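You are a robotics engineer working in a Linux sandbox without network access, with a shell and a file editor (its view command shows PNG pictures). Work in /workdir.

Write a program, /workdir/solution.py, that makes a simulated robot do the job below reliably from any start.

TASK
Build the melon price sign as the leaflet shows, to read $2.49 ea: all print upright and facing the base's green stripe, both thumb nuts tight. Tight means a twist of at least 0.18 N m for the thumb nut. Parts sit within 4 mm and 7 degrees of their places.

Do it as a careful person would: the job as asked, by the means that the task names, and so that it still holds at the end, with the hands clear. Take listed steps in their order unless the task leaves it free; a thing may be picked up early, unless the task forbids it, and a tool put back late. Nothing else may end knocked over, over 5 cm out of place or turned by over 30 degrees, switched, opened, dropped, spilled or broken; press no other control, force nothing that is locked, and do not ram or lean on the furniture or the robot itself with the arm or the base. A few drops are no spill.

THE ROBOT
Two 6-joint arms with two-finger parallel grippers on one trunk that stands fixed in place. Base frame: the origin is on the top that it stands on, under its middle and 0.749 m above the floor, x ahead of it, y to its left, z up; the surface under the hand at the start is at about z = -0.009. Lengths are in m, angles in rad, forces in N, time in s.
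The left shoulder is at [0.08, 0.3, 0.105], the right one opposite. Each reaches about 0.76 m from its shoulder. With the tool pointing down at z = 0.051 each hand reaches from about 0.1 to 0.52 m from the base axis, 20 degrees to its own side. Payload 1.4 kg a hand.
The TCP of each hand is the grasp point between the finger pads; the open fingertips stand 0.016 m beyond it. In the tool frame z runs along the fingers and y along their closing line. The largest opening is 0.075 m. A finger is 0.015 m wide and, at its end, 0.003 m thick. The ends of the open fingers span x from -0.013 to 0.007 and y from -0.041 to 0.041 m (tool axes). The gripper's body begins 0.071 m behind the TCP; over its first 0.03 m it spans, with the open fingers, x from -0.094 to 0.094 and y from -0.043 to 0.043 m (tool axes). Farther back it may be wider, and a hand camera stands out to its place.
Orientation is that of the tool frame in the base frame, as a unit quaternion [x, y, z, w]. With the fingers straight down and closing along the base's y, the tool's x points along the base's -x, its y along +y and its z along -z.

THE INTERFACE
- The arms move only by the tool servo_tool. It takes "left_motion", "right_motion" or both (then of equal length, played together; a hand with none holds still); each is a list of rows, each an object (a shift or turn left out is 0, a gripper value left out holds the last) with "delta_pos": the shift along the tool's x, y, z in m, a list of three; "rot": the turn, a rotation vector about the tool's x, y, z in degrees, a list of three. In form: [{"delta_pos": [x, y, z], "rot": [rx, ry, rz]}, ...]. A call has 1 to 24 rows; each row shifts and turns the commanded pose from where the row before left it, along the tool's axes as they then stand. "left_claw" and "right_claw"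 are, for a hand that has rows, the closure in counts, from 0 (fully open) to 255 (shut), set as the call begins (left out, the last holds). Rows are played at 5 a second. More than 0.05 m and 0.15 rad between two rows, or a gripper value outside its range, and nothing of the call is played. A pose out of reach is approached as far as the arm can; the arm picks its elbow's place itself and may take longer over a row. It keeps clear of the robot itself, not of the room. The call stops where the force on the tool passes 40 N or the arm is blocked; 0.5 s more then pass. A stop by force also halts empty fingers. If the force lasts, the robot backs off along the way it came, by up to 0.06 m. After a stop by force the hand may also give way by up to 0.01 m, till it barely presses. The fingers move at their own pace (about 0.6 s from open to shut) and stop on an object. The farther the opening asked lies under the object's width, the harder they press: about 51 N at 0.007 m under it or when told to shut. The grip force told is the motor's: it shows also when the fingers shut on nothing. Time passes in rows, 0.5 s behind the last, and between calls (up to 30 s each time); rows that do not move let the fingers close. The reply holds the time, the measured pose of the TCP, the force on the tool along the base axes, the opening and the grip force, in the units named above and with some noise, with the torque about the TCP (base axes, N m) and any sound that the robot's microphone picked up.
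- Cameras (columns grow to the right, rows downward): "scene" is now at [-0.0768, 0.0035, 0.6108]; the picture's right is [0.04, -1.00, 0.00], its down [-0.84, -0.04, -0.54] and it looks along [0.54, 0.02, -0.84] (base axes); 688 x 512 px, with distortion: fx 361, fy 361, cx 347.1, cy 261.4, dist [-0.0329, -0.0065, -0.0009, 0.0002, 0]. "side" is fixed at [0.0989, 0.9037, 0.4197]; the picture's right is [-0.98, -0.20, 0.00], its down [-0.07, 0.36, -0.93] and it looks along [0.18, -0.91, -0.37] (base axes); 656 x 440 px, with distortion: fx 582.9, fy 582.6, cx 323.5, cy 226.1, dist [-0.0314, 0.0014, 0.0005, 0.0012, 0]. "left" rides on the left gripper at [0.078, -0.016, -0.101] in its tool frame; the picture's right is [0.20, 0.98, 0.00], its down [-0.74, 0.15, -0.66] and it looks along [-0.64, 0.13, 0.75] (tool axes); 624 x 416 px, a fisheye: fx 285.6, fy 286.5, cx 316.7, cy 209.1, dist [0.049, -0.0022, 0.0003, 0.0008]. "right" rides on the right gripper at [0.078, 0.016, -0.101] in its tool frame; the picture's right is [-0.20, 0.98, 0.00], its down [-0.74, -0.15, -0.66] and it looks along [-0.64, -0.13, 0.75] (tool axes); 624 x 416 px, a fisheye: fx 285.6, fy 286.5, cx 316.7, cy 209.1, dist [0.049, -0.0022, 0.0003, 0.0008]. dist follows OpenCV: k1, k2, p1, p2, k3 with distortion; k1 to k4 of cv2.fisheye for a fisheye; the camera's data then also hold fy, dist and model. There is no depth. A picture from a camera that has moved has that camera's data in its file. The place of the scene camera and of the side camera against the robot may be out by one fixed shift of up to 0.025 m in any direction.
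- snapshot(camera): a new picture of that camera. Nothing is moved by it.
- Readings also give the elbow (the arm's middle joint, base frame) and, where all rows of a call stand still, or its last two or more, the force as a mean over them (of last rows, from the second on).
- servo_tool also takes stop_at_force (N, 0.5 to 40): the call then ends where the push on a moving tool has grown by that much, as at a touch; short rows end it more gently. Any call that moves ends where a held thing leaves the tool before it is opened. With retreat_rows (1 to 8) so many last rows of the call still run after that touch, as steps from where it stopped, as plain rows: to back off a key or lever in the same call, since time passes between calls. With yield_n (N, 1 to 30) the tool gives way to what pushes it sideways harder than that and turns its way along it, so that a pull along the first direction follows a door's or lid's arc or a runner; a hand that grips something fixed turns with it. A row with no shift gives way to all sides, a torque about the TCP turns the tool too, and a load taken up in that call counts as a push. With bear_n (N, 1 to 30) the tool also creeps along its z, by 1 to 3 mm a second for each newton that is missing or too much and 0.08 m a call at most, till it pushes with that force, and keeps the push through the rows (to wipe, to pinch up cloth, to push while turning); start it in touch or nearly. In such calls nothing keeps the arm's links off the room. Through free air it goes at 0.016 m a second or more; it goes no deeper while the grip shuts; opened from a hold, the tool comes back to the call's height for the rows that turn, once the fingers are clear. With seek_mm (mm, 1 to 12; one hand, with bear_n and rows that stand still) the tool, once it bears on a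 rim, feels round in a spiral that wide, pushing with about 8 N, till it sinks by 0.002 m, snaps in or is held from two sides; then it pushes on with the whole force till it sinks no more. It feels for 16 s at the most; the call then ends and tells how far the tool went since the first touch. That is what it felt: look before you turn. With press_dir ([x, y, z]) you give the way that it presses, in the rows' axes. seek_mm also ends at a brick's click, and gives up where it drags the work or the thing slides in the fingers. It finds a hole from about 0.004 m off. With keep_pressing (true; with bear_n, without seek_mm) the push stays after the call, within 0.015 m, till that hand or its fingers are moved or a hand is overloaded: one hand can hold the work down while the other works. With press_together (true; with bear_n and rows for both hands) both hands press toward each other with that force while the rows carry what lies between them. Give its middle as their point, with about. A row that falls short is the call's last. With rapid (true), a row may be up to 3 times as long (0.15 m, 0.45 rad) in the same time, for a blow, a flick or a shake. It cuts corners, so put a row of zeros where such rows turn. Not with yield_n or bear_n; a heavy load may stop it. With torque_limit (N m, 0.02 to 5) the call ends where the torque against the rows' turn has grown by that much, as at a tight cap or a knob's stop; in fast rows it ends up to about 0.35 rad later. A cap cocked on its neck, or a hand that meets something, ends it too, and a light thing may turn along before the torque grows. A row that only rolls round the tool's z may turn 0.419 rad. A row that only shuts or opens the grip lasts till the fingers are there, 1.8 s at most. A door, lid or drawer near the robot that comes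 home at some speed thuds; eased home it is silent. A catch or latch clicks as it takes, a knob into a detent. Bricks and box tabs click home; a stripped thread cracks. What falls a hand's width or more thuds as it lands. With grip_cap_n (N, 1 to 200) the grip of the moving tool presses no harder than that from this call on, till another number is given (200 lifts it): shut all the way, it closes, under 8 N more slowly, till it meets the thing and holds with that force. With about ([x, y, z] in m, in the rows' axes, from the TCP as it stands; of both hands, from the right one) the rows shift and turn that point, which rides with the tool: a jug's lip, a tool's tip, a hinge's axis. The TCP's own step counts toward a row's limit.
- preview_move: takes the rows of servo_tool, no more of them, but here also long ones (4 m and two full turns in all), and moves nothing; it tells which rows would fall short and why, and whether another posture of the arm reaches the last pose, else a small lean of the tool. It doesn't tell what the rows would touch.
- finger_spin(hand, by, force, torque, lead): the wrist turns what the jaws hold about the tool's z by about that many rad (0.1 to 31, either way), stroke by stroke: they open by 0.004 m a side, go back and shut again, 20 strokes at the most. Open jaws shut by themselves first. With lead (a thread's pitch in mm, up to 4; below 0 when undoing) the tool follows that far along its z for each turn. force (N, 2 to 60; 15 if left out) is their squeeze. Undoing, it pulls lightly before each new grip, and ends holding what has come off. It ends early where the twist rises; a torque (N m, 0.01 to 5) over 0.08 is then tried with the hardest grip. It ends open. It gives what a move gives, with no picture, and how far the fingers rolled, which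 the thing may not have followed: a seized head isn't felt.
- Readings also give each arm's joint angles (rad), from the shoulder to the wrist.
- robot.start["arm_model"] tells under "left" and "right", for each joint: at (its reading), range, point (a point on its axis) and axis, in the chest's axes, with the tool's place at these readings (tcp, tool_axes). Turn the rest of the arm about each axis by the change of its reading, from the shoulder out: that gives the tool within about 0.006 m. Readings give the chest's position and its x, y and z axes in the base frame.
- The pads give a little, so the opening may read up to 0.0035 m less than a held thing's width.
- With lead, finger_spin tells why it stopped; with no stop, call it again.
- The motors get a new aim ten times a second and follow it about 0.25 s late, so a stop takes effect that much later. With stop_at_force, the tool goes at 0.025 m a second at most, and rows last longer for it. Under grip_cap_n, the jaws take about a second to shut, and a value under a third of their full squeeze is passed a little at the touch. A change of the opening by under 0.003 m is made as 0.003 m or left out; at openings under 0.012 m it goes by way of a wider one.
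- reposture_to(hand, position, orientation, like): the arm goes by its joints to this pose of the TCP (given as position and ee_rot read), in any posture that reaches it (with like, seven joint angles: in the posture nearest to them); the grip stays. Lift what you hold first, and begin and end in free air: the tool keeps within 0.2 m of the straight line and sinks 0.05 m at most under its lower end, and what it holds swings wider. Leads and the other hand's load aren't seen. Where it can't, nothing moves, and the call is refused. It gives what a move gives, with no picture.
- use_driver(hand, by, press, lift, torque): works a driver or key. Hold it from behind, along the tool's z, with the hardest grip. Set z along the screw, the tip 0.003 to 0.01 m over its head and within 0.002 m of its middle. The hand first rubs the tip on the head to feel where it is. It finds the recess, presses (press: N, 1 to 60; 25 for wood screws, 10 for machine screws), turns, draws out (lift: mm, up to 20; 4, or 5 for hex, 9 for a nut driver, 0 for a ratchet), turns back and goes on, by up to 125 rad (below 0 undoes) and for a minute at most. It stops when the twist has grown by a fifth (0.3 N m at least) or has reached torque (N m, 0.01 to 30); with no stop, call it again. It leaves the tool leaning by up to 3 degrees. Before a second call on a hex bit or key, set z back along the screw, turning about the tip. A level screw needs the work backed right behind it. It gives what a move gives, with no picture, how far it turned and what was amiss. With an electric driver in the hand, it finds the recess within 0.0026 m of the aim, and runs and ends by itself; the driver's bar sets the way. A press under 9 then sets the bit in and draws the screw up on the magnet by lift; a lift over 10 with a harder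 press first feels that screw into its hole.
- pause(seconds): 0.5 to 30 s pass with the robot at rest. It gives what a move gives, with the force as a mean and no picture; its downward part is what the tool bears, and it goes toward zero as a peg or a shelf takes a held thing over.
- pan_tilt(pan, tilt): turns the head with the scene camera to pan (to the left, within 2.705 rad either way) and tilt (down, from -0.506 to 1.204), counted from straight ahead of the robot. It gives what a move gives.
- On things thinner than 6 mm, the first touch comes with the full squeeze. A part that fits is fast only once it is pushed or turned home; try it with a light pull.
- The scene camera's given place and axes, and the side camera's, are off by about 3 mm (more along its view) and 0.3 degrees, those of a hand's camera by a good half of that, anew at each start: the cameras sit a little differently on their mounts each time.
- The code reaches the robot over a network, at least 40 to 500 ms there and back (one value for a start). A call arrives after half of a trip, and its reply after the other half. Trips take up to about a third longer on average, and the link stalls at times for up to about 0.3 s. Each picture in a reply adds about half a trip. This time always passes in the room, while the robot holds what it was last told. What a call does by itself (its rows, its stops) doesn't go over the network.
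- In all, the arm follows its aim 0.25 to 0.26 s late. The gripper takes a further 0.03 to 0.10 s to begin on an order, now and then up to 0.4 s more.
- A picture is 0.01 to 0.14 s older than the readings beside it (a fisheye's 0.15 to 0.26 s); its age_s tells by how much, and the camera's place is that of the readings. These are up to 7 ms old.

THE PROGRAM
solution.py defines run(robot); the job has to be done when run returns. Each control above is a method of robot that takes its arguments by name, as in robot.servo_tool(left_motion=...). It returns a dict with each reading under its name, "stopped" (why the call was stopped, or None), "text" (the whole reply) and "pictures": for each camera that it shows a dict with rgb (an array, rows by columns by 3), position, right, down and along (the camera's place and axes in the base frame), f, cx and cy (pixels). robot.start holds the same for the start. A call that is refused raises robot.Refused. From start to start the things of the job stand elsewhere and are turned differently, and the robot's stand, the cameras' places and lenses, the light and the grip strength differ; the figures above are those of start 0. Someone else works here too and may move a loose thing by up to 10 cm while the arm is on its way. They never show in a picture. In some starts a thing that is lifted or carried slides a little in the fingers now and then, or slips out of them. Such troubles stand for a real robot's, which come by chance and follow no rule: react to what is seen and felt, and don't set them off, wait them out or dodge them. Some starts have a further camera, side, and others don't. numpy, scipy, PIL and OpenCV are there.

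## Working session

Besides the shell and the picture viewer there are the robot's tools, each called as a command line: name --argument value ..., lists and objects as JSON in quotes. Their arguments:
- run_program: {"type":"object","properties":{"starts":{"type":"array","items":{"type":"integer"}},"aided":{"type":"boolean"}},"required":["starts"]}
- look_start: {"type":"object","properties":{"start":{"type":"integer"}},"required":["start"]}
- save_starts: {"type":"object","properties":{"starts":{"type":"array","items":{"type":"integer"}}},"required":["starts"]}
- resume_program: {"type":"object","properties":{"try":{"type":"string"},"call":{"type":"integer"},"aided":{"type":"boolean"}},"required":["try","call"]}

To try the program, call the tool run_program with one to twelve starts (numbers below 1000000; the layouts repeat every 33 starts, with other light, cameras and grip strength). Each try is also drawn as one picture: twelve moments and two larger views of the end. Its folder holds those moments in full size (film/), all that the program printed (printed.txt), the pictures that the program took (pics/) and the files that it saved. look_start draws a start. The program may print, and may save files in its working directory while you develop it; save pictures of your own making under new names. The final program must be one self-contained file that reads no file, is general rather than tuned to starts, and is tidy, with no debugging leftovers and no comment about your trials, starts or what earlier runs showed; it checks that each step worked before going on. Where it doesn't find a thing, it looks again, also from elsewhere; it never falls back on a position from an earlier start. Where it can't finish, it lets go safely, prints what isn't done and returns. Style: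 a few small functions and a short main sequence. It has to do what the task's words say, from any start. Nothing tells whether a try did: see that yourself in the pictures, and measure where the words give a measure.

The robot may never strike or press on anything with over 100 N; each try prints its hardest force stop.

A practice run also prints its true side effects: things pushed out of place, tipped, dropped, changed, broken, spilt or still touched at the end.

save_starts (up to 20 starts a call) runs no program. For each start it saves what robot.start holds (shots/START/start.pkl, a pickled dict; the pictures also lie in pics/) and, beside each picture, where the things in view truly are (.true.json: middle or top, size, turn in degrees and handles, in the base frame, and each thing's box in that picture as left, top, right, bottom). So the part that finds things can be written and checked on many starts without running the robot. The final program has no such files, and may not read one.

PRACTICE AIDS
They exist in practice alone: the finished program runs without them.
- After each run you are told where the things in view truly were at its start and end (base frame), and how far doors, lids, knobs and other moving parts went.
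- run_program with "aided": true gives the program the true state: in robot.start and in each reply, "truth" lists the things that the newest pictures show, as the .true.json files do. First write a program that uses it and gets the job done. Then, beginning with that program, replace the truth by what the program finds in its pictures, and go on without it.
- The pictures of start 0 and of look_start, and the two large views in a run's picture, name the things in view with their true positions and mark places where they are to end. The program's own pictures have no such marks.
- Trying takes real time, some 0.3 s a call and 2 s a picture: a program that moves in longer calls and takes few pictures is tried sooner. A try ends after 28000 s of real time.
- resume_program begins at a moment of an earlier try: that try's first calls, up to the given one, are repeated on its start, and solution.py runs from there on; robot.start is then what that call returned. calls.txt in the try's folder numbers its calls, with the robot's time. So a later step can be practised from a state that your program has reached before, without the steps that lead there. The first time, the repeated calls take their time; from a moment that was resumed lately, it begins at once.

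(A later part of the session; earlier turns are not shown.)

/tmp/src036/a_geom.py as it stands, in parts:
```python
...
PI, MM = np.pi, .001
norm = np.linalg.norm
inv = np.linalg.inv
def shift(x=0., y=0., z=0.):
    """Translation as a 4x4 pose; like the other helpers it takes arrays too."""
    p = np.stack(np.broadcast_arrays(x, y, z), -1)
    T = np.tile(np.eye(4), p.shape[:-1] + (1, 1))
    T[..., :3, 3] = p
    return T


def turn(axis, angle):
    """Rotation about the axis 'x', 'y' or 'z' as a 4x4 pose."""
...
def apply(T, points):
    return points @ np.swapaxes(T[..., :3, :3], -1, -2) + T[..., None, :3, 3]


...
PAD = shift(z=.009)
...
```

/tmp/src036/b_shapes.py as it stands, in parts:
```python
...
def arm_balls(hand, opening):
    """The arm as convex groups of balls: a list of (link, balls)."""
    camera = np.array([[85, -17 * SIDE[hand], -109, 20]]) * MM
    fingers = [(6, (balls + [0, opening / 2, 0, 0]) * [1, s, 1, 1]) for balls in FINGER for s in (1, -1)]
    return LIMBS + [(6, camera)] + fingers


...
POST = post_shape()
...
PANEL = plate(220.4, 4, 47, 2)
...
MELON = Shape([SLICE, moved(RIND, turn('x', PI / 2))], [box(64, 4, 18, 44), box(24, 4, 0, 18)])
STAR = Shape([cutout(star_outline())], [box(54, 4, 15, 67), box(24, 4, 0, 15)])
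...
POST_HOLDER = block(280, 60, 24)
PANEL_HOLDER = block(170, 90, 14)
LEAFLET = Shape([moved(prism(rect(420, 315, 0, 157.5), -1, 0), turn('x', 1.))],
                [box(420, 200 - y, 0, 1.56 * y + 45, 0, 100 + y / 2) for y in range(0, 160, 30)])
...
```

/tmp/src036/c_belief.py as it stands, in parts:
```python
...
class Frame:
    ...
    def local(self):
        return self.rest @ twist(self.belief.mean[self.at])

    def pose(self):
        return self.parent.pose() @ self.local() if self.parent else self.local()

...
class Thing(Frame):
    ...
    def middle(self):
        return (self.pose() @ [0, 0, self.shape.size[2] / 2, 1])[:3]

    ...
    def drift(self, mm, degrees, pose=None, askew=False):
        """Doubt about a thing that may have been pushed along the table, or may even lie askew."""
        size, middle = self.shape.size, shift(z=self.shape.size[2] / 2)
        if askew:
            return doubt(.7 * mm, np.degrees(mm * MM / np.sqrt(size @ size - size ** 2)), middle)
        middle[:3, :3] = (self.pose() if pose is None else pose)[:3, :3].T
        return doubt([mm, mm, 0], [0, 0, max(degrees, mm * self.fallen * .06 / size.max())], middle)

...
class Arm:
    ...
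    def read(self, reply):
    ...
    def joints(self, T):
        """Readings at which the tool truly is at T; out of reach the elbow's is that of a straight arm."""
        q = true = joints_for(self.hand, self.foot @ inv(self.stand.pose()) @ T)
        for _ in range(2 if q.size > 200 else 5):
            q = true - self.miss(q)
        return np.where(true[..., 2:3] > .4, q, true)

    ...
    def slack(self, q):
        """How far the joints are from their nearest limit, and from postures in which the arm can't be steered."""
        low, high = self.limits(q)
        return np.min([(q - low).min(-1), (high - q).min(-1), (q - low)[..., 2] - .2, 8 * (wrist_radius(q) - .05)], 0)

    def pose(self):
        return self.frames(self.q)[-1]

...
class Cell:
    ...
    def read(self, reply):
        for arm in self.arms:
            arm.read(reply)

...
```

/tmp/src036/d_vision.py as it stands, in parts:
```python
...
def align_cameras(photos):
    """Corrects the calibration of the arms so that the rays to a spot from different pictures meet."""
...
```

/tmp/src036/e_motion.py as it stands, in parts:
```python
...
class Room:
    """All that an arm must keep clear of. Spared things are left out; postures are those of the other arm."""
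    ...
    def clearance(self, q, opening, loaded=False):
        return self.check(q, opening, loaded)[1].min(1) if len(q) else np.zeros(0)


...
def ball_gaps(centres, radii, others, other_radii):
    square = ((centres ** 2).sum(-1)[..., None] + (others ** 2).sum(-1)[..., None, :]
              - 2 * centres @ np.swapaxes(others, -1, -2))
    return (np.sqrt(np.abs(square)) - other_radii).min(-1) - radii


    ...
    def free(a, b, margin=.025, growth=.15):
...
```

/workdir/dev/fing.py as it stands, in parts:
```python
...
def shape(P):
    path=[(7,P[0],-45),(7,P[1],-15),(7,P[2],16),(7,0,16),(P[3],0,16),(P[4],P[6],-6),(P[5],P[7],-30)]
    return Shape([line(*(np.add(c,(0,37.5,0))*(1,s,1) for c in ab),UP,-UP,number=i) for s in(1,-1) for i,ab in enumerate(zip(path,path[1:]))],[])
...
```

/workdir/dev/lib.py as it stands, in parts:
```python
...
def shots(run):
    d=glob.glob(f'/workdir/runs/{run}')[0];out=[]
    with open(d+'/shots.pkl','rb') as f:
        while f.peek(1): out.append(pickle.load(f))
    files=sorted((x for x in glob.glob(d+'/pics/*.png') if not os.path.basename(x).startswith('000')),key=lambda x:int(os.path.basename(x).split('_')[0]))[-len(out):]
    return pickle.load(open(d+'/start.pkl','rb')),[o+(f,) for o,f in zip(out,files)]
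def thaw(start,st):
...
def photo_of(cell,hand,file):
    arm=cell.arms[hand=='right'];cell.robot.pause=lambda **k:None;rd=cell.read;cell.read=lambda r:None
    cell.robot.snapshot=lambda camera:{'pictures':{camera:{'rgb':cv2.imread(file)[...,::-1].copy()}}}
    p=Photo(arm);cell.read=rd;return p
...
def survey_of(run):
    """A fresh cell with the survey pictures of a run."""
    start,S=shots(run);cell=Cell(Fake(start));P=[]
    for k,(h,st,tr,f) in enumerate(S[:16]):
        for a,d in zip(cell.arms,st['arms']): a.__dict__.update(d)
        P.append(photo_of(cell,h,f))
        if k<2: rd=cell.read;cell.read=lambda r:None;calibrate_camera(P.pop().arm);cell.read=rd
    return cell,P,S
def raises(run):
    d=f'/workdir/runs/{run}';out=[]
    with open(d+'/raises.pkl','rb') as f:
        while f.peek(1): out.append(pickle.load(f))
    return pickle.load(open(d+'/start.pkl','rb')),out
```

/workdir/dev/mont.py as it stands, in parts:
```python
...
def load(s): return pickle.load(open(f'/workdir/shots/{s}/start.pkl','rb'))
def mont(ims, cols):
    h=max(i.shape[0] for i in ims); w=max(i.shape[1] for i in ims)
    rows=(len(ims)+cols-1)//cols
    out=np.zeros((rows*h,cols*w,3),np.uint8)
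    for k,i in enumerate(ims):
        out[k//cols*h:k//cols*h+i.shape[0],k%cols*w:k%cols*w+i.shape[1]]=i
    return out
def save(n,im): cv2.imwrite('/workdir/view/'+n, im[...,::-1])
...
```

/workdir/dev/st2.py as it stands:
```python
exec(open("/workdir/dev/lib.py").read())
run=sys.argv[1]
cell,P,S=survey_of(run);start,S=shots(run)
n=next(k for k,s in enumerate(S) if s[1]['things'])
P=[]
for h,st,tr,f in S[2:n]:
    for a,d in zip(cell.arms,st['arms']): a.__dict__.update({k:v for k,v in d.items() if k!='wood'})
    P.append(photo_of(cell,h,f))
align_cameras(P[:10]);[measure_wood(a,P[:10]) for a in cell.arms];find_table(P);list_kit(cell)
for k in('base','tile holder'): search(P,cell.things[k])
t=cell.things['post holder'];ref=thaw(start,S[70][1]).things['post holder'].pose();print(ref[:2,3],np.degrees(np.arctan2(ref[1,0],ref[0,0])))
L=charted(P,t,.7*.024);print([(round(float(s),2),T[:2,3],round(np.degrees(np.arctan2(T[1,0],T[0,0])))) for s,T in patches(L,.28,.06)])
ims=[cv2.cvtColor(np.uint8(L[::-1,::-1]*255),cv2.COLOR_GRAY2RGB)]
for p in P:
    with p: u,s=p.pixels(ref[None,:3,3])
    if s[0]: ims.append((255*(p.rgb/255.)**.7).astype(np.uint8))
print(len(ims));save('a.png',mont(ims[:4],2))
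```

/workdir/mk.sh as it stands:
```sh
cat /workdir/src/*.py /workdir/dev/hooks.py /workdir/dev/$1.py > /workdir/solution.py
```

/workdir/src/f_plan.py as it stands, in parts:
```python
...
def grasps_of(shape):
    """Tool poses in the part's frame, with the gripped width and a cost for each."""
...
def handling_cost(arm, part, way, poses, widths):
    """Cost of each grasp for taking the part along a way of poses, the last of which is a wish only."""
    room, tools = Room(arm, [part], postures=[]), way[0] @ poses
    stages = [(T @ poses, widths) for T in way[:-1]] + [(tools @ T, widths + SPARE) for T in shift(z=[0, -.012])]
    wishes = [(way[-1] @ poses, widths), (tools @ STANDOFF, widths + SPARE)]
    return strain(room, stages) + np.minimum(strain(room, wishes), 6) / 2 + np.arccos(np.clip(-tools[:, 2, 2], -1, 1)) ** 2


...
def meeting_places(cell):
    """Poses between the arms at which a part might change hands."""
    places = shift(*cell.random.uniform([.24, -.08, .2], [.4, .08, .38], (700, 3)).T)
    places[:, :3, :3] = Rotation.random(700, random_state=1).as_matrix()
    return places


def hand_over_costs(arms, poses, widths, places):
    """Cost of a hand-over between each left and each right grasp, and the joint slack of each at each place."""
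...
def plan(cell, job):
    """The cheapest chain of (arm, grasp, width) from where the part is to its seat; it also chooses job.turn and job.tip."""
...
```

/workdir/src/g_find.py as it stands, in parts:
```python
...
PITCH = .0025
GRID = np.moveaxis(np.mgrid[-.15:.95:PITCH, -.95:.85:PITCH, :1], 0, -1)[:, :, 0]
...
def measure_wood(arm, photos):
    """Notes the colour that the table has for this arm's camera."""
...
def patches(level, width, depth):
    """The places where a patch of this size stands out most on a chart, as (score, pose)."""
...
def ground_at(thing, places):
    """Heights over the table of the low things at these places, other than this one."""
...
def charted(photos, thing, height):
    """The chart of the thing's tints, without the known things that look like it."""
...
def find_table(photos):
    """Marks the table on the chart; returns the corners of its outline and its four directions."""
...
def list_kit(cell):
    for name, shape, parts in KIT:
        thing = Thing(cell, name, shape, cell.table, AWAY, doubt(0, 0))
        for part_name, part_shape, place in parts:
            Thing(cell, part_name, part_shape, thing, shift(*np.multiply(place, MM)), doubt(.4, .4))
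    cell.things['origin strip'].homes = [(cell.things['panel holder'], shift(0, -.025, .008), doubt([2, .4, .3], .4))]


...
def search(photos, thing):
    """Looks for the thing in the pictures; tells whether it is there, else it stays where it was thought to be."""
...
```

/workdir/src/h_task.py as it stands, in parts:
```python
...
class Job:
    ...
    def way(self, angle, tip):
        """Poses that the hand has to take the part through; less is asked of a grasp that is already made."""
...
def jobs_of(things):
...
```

View /workdir/view/a.png

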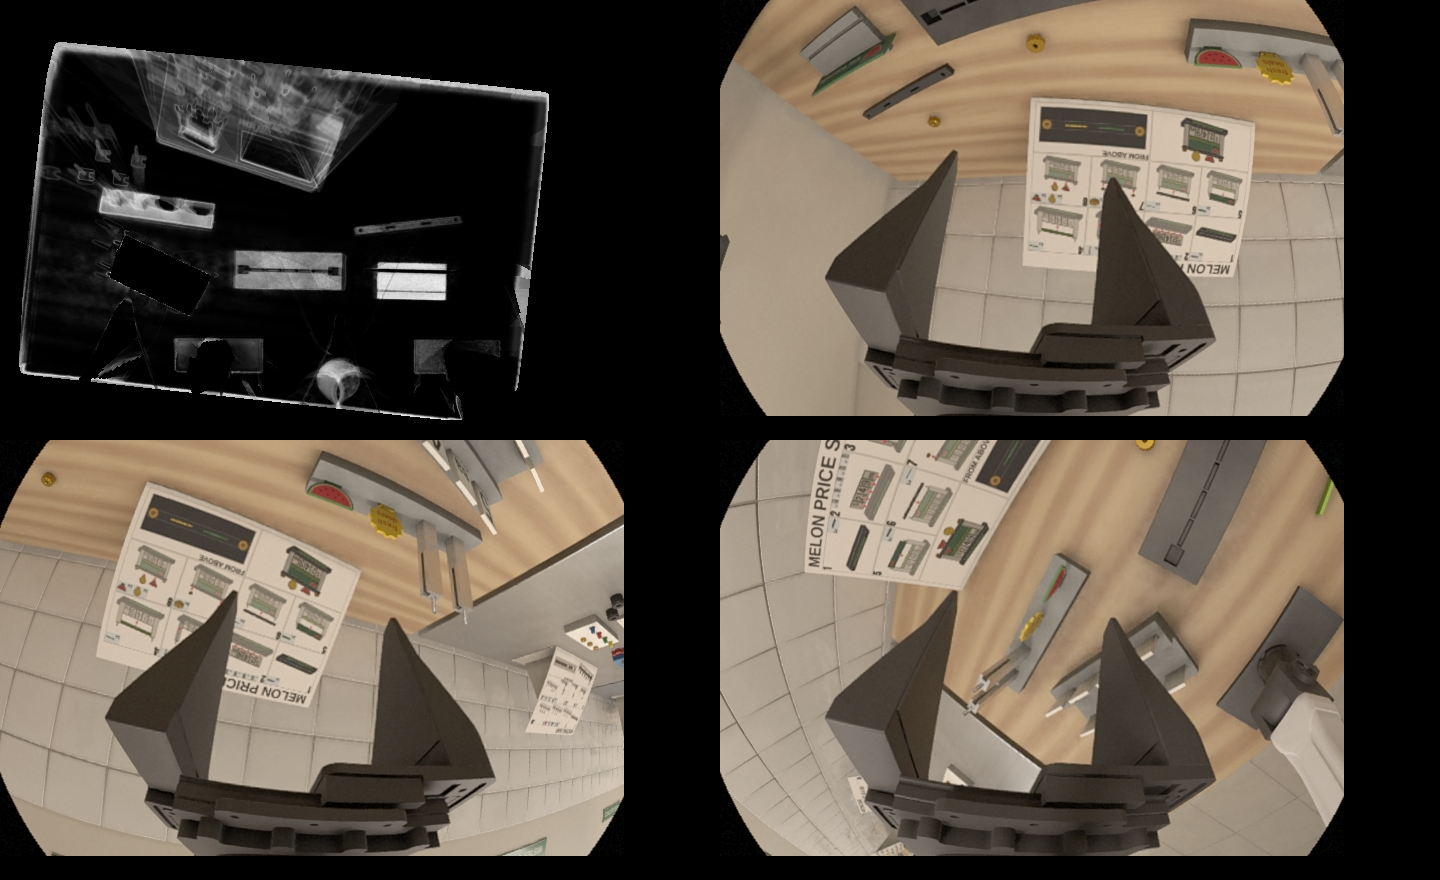

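```bash
cd /workdir/dev; cat >> st2.py <<'E'
np.save('/tmp/L.npy',L)
E
python st2.py 035_start189; cat > st3.py <<'E'
exec(open("/workdir/dev/lib.py").read())
level=np.load('/tmp/L.npy');width,depth=.28,.06
reach = int(np.hypot(width, depth) / 2 / PITCH) + 6
cells = np.moveaxis(np.mgrid[-reach:reach + 1, -reach:reach + 1], 0, -1) * PITCH
yaws, scores = np.arange(0, PI, .01 / max(width, depth, .06)), []
for yaw in yaws:
    u, v = np.moveaxis(np.abs(cells @ turn('z', yaw)[:2, :2]) - [width / 2, depth / 2], -1, 0)
    zones = (u < 0) & (v < 0), (np.abs(u - .007) < .006) & (v < 0), (np.abs(v - .007) < .006) & (u < 0)
    scores.append(cv2.filter2D(level, -1, sum(k * zone / zone.sum() for k, zone in zip((1, -.5, -.5), zones))))
best=np.max(scores,0);i=np.unravel_index(best.argmax(),best.shape);print(best.max(),GRID[i],best.dtype)
d=cv2.dilate(best, np.ones((15, 15)));print(d[i],best[i],np.isnan(level).sum())
j=(int((.42+.15)/PITCH),int((.46+.95)/PITCH));print(best[j[0]-5:j[0]+6,j[1]-5:j[1]+6]);print(level[j[0]-14:j[0]+14:2,j[1]-60:j[1]+60:6])
E
python st3.py
```

```text
[0.42 0.46] -97.89577266558072
[(0.46, array([ 0.23, -0.17]), 88), (0.46, array([ 0.23, -0.2 ]), 88), (0.39, array([ 0.23, -0.13]), 88)]
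9
0.46120825 [ 0.23 -0.17  0.  ] float32
0.46120825 0.46120825 0
[[0.22 0.23 0.23 0.23 0.24 0.25 0.25 0.25 0.25 0.24 0.24]
 [0.23 0.23 0.24 0.25 0.26 0.27 0.27 0.27 0.26 0.25 0.25]
 [0.23 0.24 0.24 0.26 0.28 0.29 0.29 0.29 0.28 0.27 0.26]
 [0.24 0.24 0.26 0.28 0.3  0.31 0.31 0.3  0.29 0.28 0.28]
 [0.25 0.26 0.28 0.3  0.31 0.32 0.32 0.31 0.3  0.29 0.29]
 [0.26 0.27 0.29 0.31 0.32 0.33 0.32 0.31 0.3  0.3  0.3 ]
 [0.27 0.29 0.3  0.32 0.33 0.33 0.32 0.31 0.3  0.3  0.3 ]
 [0.28 0.3  0.32 0.33 0.34 0.33 0.31 0.3  0.3  0.3  0.3 ]
 [0.3  0.32 0.34 0.35 0.35 0.34 0.32 0.3  0.29 0.29 0.29]
 [0.31 0.33 0.36 0.37 0.37 0.35 0.33 0.31 0.3  0.3  0.3 ]
 [0.29 0.31 0.34 0.35 0.36 0.35 0.33 0.32 0.31 0.32 0.32]]
[[0.05 0.6  0.69 0.56 0.24 0.24 0.28 0.19 0.11 0.1  0.08 0.04 0.04 0.03 0.03 0.02 0.03 0.13 0.03 0.09]
 [0.06 0.6  0.64 0.64 0.66 0.66 0.35 0.25 0.23 0.19 0.11 0.1  0.09 0.04 0.03 0.03 0.08 0.03 0.12 0.03]
 [0.08 0.58 0.63 0.62 0.57 0.57 0.72 0.64 0.44 0.24 0.26 0.22 0.15 0.09 0.07 0.04 0.03 0.06 0.04 0.05]
 [0.05 0.59 0.66 0.64 0.57 0.56 0.6  0.63 0.7  0.72 0.52 0.32 0.25 0.27 0.13 0.11 0.08 0.05 0.02 0.01]
 [0.05 0.59 0.67 0.64 0.59 0.56 0.6  0.65 0.67 0.6  0.62 0.72 0.58 0.37 0.21 0.23 0.16 0.11 0.12 0.02]
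 [0.05 0.65 0.63 0.64 0.61 0.57 0.61 0.69 0.67 0.62 0.6  0.58 0.62 0.7  0.67 0.47 0.26 0.22 0.15 0.02]
 [0.05 0.46 0.07 0.25 0.64 0.58 0.61 0.7  0.71 0.67 0.64 0.61 0.63 0.6  0.57 0.65 0.7  0.56 0.35 0.16]
 [0.04 0.18 0.04 0.03 0.53 0.63 0.63 0.79 0.79 0.71 0.65 0.62 0.64 0.63 0.59 0.6  0.6  0.61 0.67 0.63]
 [0.03 0.16 0.04 0.03 0.46 0.52 0.71 0.37 0.37 0.76 0.68 0.69 0.71 0.69 0.62 0.62 0.61 0.57 0.54 0.62]
 [0.11 0.22 0.12 0.04 0.26 0.53 0.58 0.1  0.02 0.41 0.76 0.69 0.6  0.8  0.64 0.65 0.66 0.61 0.55 0.62]
 [0.17 0.33 0.28 0.22 0.28 0.55 0.49 0.13 0.01 0.1  0.6  0.68 0.47 0.75 0.76 0.66 0.64 0.71 0.58 0.67]
 [0.13 0.43 0.33 0.31 0.41 0.63 0.5  0.25 0.   0.   0.38 0.54 0.49 0.72 0.81 0.64 0.43 0.74 0.64 0.73]
 [0.01 0.12 0.47 0.45 0.48 0.59 0.47 0.22 0.09 0.01 0.26 0.56 0.54 0.73 0.74 0.53 0.46 0.67 0.75 0.79]
 [0.01 0.01 0.02 0.1  0.35 0.65 0.51 0.3  0.22 0.06 0.33 0.6  0.66 0.77 0.73 0.51 0.5  0.76 0.74 0.82]]
```

```bash
cd /workdir/dev; cat > st4.py <<'E'
exec(open("/workdir/dev/lib.py").read())
ims=[]
for run,name,t1,t2 in (('035_start189','post holder',75,176),('029_start150','tile holder',80,186)):
    start,S=shots(run)
    n=next(k for k,s in enumerate(S) if s[1]['things']);cell=thaw(start,S[n][1])
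    def ph(L):
        P=[]
        for h,st,tr,f in L:
            for a,d in zip(cell.arms,st['arms']): a.__dict__.update({k:v for k,v in d.items() if k!='wood'})
            P.append(photo_of(cell,h,f))
        return P
    P0=ph(S[2:n]);find_table(P0);P1=ph([s for s in S[n:] if s[1]['time']<t2]);t=cell.things[name];w,d,h=2*t.shape.boxes[0,3:]
    ref=thaw(start,S[70][1]).things[name].pose();print(ref[:2,3],np.degrees(np.arctan2(ref[1,0],ref[0,0])))
    for P in (P0,P1):
        L=charted(P,t,.7*h);print(len(P),[(round(float(s),2),T[:2,3],round(np.degrees(np.arctan2(T[1,0],T[0,0]))),ground_at(t,T)) for s,T in patches(L,w,d)])
        ims.append(cv2.cvtColor(np.uint8(L[::-1,::-1]*255),cv2.COLOR_GRAY2RGB))
save('a.png',mont(ims,2))
E
python st4.py
```

```text
[0.42 0.46] -97.89577266558072
13 [(0.37, array([0.43, 0.46]), 82, np.float64(0.0)), (0.35, array([0.53, 0.06]), 162, np.float64(0.04500000007223482)), (0.33, array([0.64, 0.03]), 166, np.float64(0.04500000007552754))]
15 [(0.36, array([0.54, 0.06]), 164, np.float64(0.045000000072078064)), (0.36, array([0.58, 0.04]), 164, np.float64(0.0450000000734265)), (0.34, array([0.64, 0.03]), 166, np.float64(0.045000000075705225))]Traceback (most recent call last):
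  File "/workdir/dev/st4.py", line 4, in <module>
    start,S=shots(run)
            ~~~~~^^^^^
  File "<string>", line 13, in shots
FileNotFoundError: [Errno 2] No such file or directory: '/workdir/runs/029_start150/shots.pkl'
```

View /workdir/view/a.png

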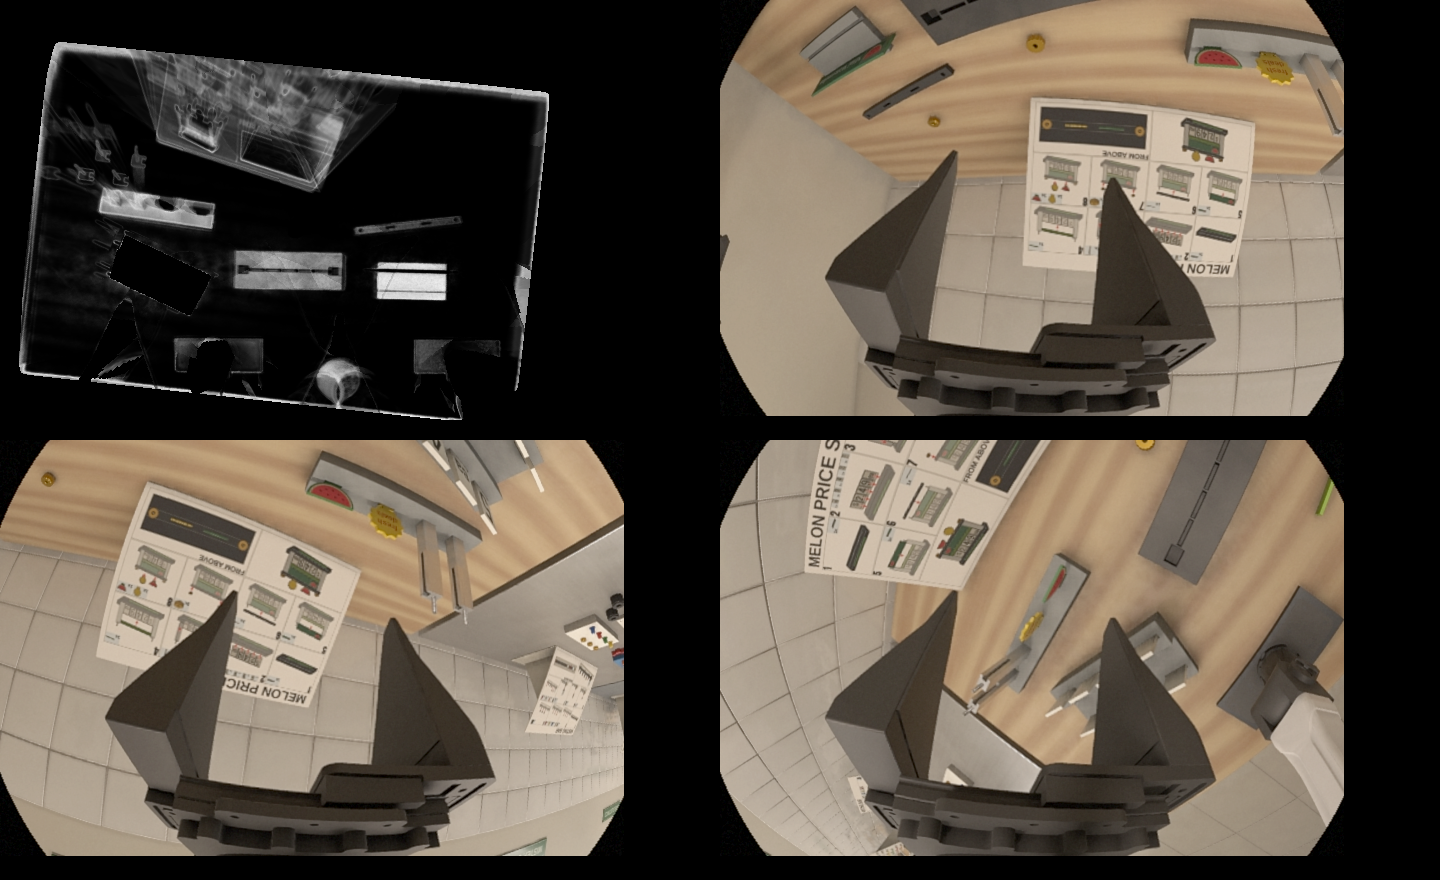

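```bash
cd /workdir; ./ed <<'E'
@@ g sub
def patches(level, width, depth):
    """The places where a patch of this size stands out most on a chart, as (score, pose)."""
==
def patches(level, width, depth, free=lambda pose: True):
    """The free places where a patch of this size stands out most on a chart, as (score, pose)."""
@@ g span
    peaks = (best == cv2.dilate(best, np.ones((15, 15))))
==
def tally(photo, thing):
==
    peaks = (best == cv2.dilate(best, np.ones((15, 15)))) & (best > .1)
    found = sorted(zip(best[peaks], shift(*GRID[peaks].T) @ turn('z', yaws[peaks])), key=first, reverse=True)
    found = list(itertools.islice((patch for patch in found if free(patch[1])), 4))
    return [patch for patch in found if patch[0] > .55 * found[0][0]]


@@ g span
    places = [T @ flip for _, T in patches(charted
==
def fallen_places(photos, thing):
==
    found = patches(charted(photos, thing, .7 * height), width, depth, lambda T: ground_at(thing, T) < .012)
    places = [T @ flip for _, T in found for flip in flips]
    return [(cell.table, T, thing.drift(5, 2, T)) for T in places if lopsided or T[:, 0] @ thing.local()[:, 0] > 0]


@@ g sub
patches(level, width, depth)), key=first)[-5:]:
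==
patches(level, width, depth)[:3]), key=first)[-5:]:
@@ g span
       ('post holder', POST_HOLDER, [('post 1'
==
       ('leaflet', LEAFLET, [])
==
       ('panel holder', PANEL_HOLDER, [('name panel', PANEL, (0, 25, 4))]),
       ('post holder', POST_HOLDER, [('post 1', POST, (-102, 0, 5)), ('post 2', POST, (-42, 0, 5)),
                                     ('star topper', STAR, (28, 0, 15)), ('melon topper', MELON, (110, 0, 15))]),
E
grep -n "KIT = " -A8 src/g_find.py; ls runs/*/shots.pkl | wc -l; ls -d runs/* | wc -l; ls runs/*/shots.pkl | tr '\n' ' '; df -h /workdir | tail -1; cat /tmp/dry0.txt /tmp/dry1.txt | grep -c cpu
```

```text
298:KIT = [('base', BASE, []),
299-       ('tile holder', TILE_HOLDER, [(f'tile {sign}', TILE, (54 * (i % 4) - 81, 70 * (i // 4) - 35, 32 * (i // 4) + 6))
300-                                     for i, sign in enumerate('9 $ 7 2. 5 ea 4 3.'.split())]),
301-       ('panel holder', PANEL_HOLDER, [('name panel', PANEL, (0, 25, 4))]),
302-       ('post holder', POST_HOLDER, [('post 1', POST, (-102, 0, 5)), ('post 2', POST, (-42, 0, 5)),
303-                                     ('star topper', STAR, (28, 0, 15)), ('melon topper', MELON, (110, 0, 15))]),
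304-       ('leaflet', LEAFLET, []), ('origin strip', STRIP, []), ('cross bar', BAR, []), ('nut 1', NUT, []), ('nut 2', NUT, [])]
305-
306-
50
160
runs/011_start20/shots.pkl runs/012_start0/shots.pkl runs/012_start20/shots.pkl runs/012_start29/shots.pkl runs/012_start8/shots.pkl runs/013_start0/shots.pkl runs/013_start20/shots.pkl runs/013_start29/shots.pkl runs/013_start8/shots.pkl runs/014_start0/shots.pkl runs/014_start16/shots.pkl runs/014_start20/shots.pkl runs/014_start29/shots.pkl runs/014_start3/shots.pkl runs/014_start6/shots.pkl runs/014_start8/shots.pkl runs/015_start0/shots.pkl runs/015_start29/shots.pkl runs/015_start6/shots.pkl runs/016_start1/shots.pkl runs/017_start2/shots.pkl runs/020_start107/shots.pkl runs/021_start107/shots.pkl runs/024_start118/shots.pkl runs/024_start122/shots.pkl runs/030_start161/shots.pkl runs/030_start162/shots.pkl runs/030_start163/shots.pkl runs/030_start164/shots.pkl runs/030_start165/shots.pkl runs/030_start166/shots.pkl runs/030_start167/shots.pkl runs/030_start168/shots.pkl runs/030_start169/shots.pkl runs/030_start179/shots.pkl runs/030_start180/shots.pkl runs/030_start191/shots.pkl runs/032_start180/shots.pkl runs/033_start180/shots.pkl runs/035_start172/shots.pkl runs/035_start174/shots.pkl runs/035_start177/shots.pkl runs/035_start181/shots.pkl runs/035_start183/shots.pkl runs/035_start184/shots.pkl runs/035_start185/shots.pkl runs/035_start186/shots.pkl runs/035_start187/shots.pkl runs/035_start189/shots.pkl runs/035_start213/shots.pkl /dev/vda        252G   17G   66G  20% /
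10
```

```bash
cd /workdir/dev; cat > st.py <<'E'
exec(open("/workdir/dev/lib.py").read())
for run in sys.argv[1:]:
    t0=time.process_time();cell,P,S=survey_of(run);start,S=shots(run)
    n=next(k for k,s in enumerate(S) if s[1]['things'])
    P=[]
    for h,st,tr,f in S[2:n]:
        for a,d in zip(cell.arms,st['arms']): a.__dict__.update({k:v for k,v in d.items() if k!='wood'})
        P.append(photo_of(cell,h,f))
    align_cameras(P[:10]);[measure_wood(a,P[:10]) for a in cell.arms];find_table(P);list_kit(cell)
    for t in [t for t in cell.things.values() if t.parent is cell.table]: search(P,t)
    ref=thaw(start,next(s[1] for s in S if len(s[1]['things'])>len(cell.things)))
    def d(t): return min(1000*norm(t.middle()-o.middle()) for o in ref.things.values() if o.shape is t.shape)
    print(run,[(t.name,round(float(d(t)),1)) for t in cell.things.values() if d(t)>2.5 and (t.parent is cell.table or d(t)<1000)],round(time.process_time()-t0),flush=True)
E
python st.py $(cd ../runs; ls -d 030_* 035_*) 2>&1
```

```text
030_start161 [] 40
030_start162 [] 38
030_start163 [] 37
030_start164 [] 36
030_start165 [] 35
030_start166 [] 38
030_start167 [] 37
030_start168 [] 37
030_start169 [] 34
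030_start179 [] 35
Still running in the background as job /tmp/bash_jobs.1000/34935f2beab6 (pid 5841).
```

```bash
cd /workdir/dev; cat > ng181.py <<'E'
from lib import *
start,R=raises('035_start181');_,S=shots('035_start181')
a,st,n=[r for r in R if 'no grasp' in r[0][0]][0]
for s in (S[259][1],st,S[265][1]):
    cell=thaw(start,s);job=[j for j in jobs_of(cell.things) if j.part.name=='name panel'][0];part=job.part
    poses,widths,costs=grasps_of(PANEL)
    if part.parent in cell.arms: poses, widths = np.r_[poses, [inv(part.local())]], np.r_[widths, part.parent.opening]
    print(cell.things['base'].pose()[:3,3])
    for arm in cell.arms:
        for m in job.manners:
            h=handling_cost(arm,part,job.way(*m),poses,widths);print(arm.hand,m,np.isfinite(h).sum(),h.min().round(1),h[-1].round(1))
            if part.parent is arm:
                room=Room(arm,[part],postures=[]);q=arm.joints(job.way(*m)@poses[-1]);print('   ',arm.slack(q),room.clearance(q,.004)*1000,room.clearance(q[:1],.022)*1000,q[0])
E
python ng181.py; cat /tmp/bash_jobs.1000/34935f2beab6/stdout
```

```text
[ 0.28 -0.22 -0.  ]
left (0, 0.052) 4 0.6 inf
left (0, -0.052) 6 0.5 inf
right (0, 0.052) 3 5.9 inf
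right (0, -0.052) 4 5.5 inf
[ 0.28 -0.22 -0.  ]
left (0, 0.052) 4 0.6 inf
left (0, -0.052) 6 0.5 inf
right (0, 0.052) 3 5.9 inf
    [ 0.26  0.07  0.02  0.04 -0.04] [18.53 45.86 43.55 45.16 41.36] [20.98] [ 0.04 -0.13  2.07  1.27  0.43 -1.6 ]
right (0, -0.052) 5 5.5 inf
    [ 0.26  0.07  0.02  0.04 -0.04] [18.53 46.89 44.59 45.16 41.36] [20.98] [ 0.04 -0.13  2.07  1.27  0.43 -1.6 ]
[ 0.28 -0.22 -0.  ]
left (0, 0.052) 4 0.6 inf
left (0, -0.052) 6 0.5 inf
right (0, 0.052) 4 5.7 inf
    [ 0.27  0.08  0.02  0.05 -0.03] [17.73 46.04 43.74 45.31 41.52] [20.29] [ 0.05 -0.12  2.06  1.26  0.42 -1.61]
right (0, -0.052) 7 5.4 6.1
    [ 0.27  0.08  0.03  0.05 -0.03] [17.73 47.01 44.7  45.31 41.52] [20.29] [ 0.05 -0.12  2.06  1.26  0.42 -1.61]
030_start161 [] 40
030_start162 [] 38
030_start163 [] 37
030_start164 [] 36
030_start165 [] 35
030_start166 [] 38
030_start167 [] 37
030_start168 [] 37
030_start169 [] 34
030_start179 [] 35
```

```bash
cd /workdir/dev; cat > ng181b.py <<'E'
from lib import *
import lib
start,R=raises('035_start181')
a,st,n=[r for r in R if 'no grasp' in r[0][0]][0]
cell=thaw(start,st);job=[j for j in jobs_of(cell.things) if j.part.name=='name panel'][0];part=job.part
_c=lib.chain_of_hands
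def c(*a):
    r=_c(*a);print(r);return r
lib.chain_of_hands=c
for k in range(2):
    try: print([(a.hand,(G@PAD)[[0,2],3]) for a,G,w in plan(cell,job)])
    except Setback as e: print(e)
poses,widths,costs=grasps_of(PANEL)
X=hand_over_costs(cell.arms,[poses,inv(part.local())[None]],[widths,[.004]],meeting_places(cell))
print(np.isfinite(X[0]).sum(),len(poses),(X[1][1]>.2).sum(),X[1][1].max())
E
python ng181b.py
```

```text
(np.float64(inf), [(0, np.int64(0))])
(np.float64(inf), [(0, np.int64(0))])
(np.float64(inf), [(0, np.int64(0))])
(np.float64(inf), [(0, np.int64(0))])
(np.float64(inf), [(0, np.int64(0))])
no grasp for the name panel
(np.float64(inf), [(0, np.int64(0))])
(np.float64(inf), [(0, np.int64(0))])
(np.float64(inf), [(0, np.int64(0))])
(np.float64(inf), [(0, np.int64(0))])
(np.float64(inf), [(0, np.int64(0))])
no grasp for the name panel
0 622 63 1.04350925475591
```

```bash
cd /workdir/dev; cat > ng181c.py <<'E'
from lib import *
start,R=raises('035_start181')
a,st,n=[r for r in R if 'no grasp' in r[0][0]][0]
cell=thaw(start,st);job=[j for j in jobs_of(cell.things) if j.part.name=='name panel'][0];part=job.part
P,W,costs=grasps_of(PANEL);print(inv(part.local()))
arms,poses,widths,places=cell.arms,[P,inv(part.local())[None]],[W,[.004]],meeting_places(cell)
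hands, spare = [], []
for arm, tools, width in zip(arms, poses, widths):
    balls = np.array([np.vstack([b for link, b in arm_balls(arm.hand, w + .004) if link == 6]) for w in width])
    hands.append((apply(tools, balls[..., :3]), balls[0, :, 3] + .25 * np.maximum(-balls[0, :, 2], 0)))
    q = arm.joints(places @ tools[:, None])
    spare.append(np.minimum(arm.slack(q), np.minimum(1.4 - np.abs(q[..., 4]), q[..., 2] - .5)))
gap = np.array([ball_gaps(*hands[1], centres, hands[0][1]).min(1) for centres in hands[0][0]])[:,0]
for th in (.2,.1,.05):
    ch=((spare[0] > th).astype(float) @ (spare[1] > th).T)[:,0]
    print(th,(gap>.005).sum(),np.sort(ch[gap>.005])[-10:],np.sort(gap[ch>3])[-5:]*1000)
E
python ng181c.py
```

```text
[[-0.91 -0.   -0.41 -0.04]
 [-0.    1.   -0.01  0.  ]
 [ 0.41 -0.01 -0.91  0.03]
 [ 0.    0.    0.    1.  ]]
0.2 0 [] [-2.19 -2.18 -2.05 -1.99 -1.77]
0.1 0 [] [-1.83 -1.79 -1.77 -1.56 -1.44]
0.05 0 [] [-1.83 -1.79 -1.77 -1.56 -1.44]
```

```bash
cd /workdir; ./ed <<'E'
@@ f sub
    PANEL: [(x, z, .5 * (x == 0) + (z > 26)) for x in (-45, 0, 45) for z in (26, 37)],
==
    PANEL: [(x, z, .5 * (x == 0) + (z > 26)) for x in (-45, 0, 45) for z in (26, 37)] + [(-45, 12, 3), (45, 12, 3)],
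@@ h sub
                  for z in (.002 * held - .006, .009) if tip]
        lifted = shift(self.aside, 0, self.depth + np.array([.009, self.rise]))
==
                  for z in ((-.004, .006) if held else (-.006, .009)) if tip]
        lifted = shift(self.aside, 0, self.depth + np.array([.006 if held else .009, self.rise]))
E
cd dev; python ng181b.py; cat /tmp/bash_jobs.1000/34935f2beab6/stdout | tail -n +11
```

```text
[('right', array([-0.05,  0.03]))]
[('right', array([-0.05,  0.03]))]
9 732 72 0.979303361733437
030_start180 [] 36
```

```bash
cd /workdir; tail -n +11 /tmp/bash_jobs.1000/34935f2beab6/stdout; cat /tmp/dry0.txt /tmp/dry1.txt | grep -c cpu; grep -h "!!\|Error" /tmp/dry0.txt /tmp/dry1.txt; grep -ho "([a-z][^)]*)" /tmp/dry?.txt; bash mk.sh m3; python -c "import ast;ast.parse(open('solution.py').read())"; rm -rf /tmp/src037; cp -r src /tmp/src037
```

```text
030_start180 [] 36
030_start191 [] 34
035_start172 [] 33
035_start174 [] 30
035_start177 [('leaflet', 3.0)] 31
035_start181 [('leaflet', 3.8)] 35
035_start183 [] 34
035_start184 [] 35
035_start185 [] 35
035_start186 [] 36
035_start187 [] 38
035_start189 [('leaflet', 2.7)] 33
035_start213 [('tile 9', 2.6), ('tile 5', 2.5), ('post 1', 2.5), ('leaflet', 11.5)] 39
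30
```

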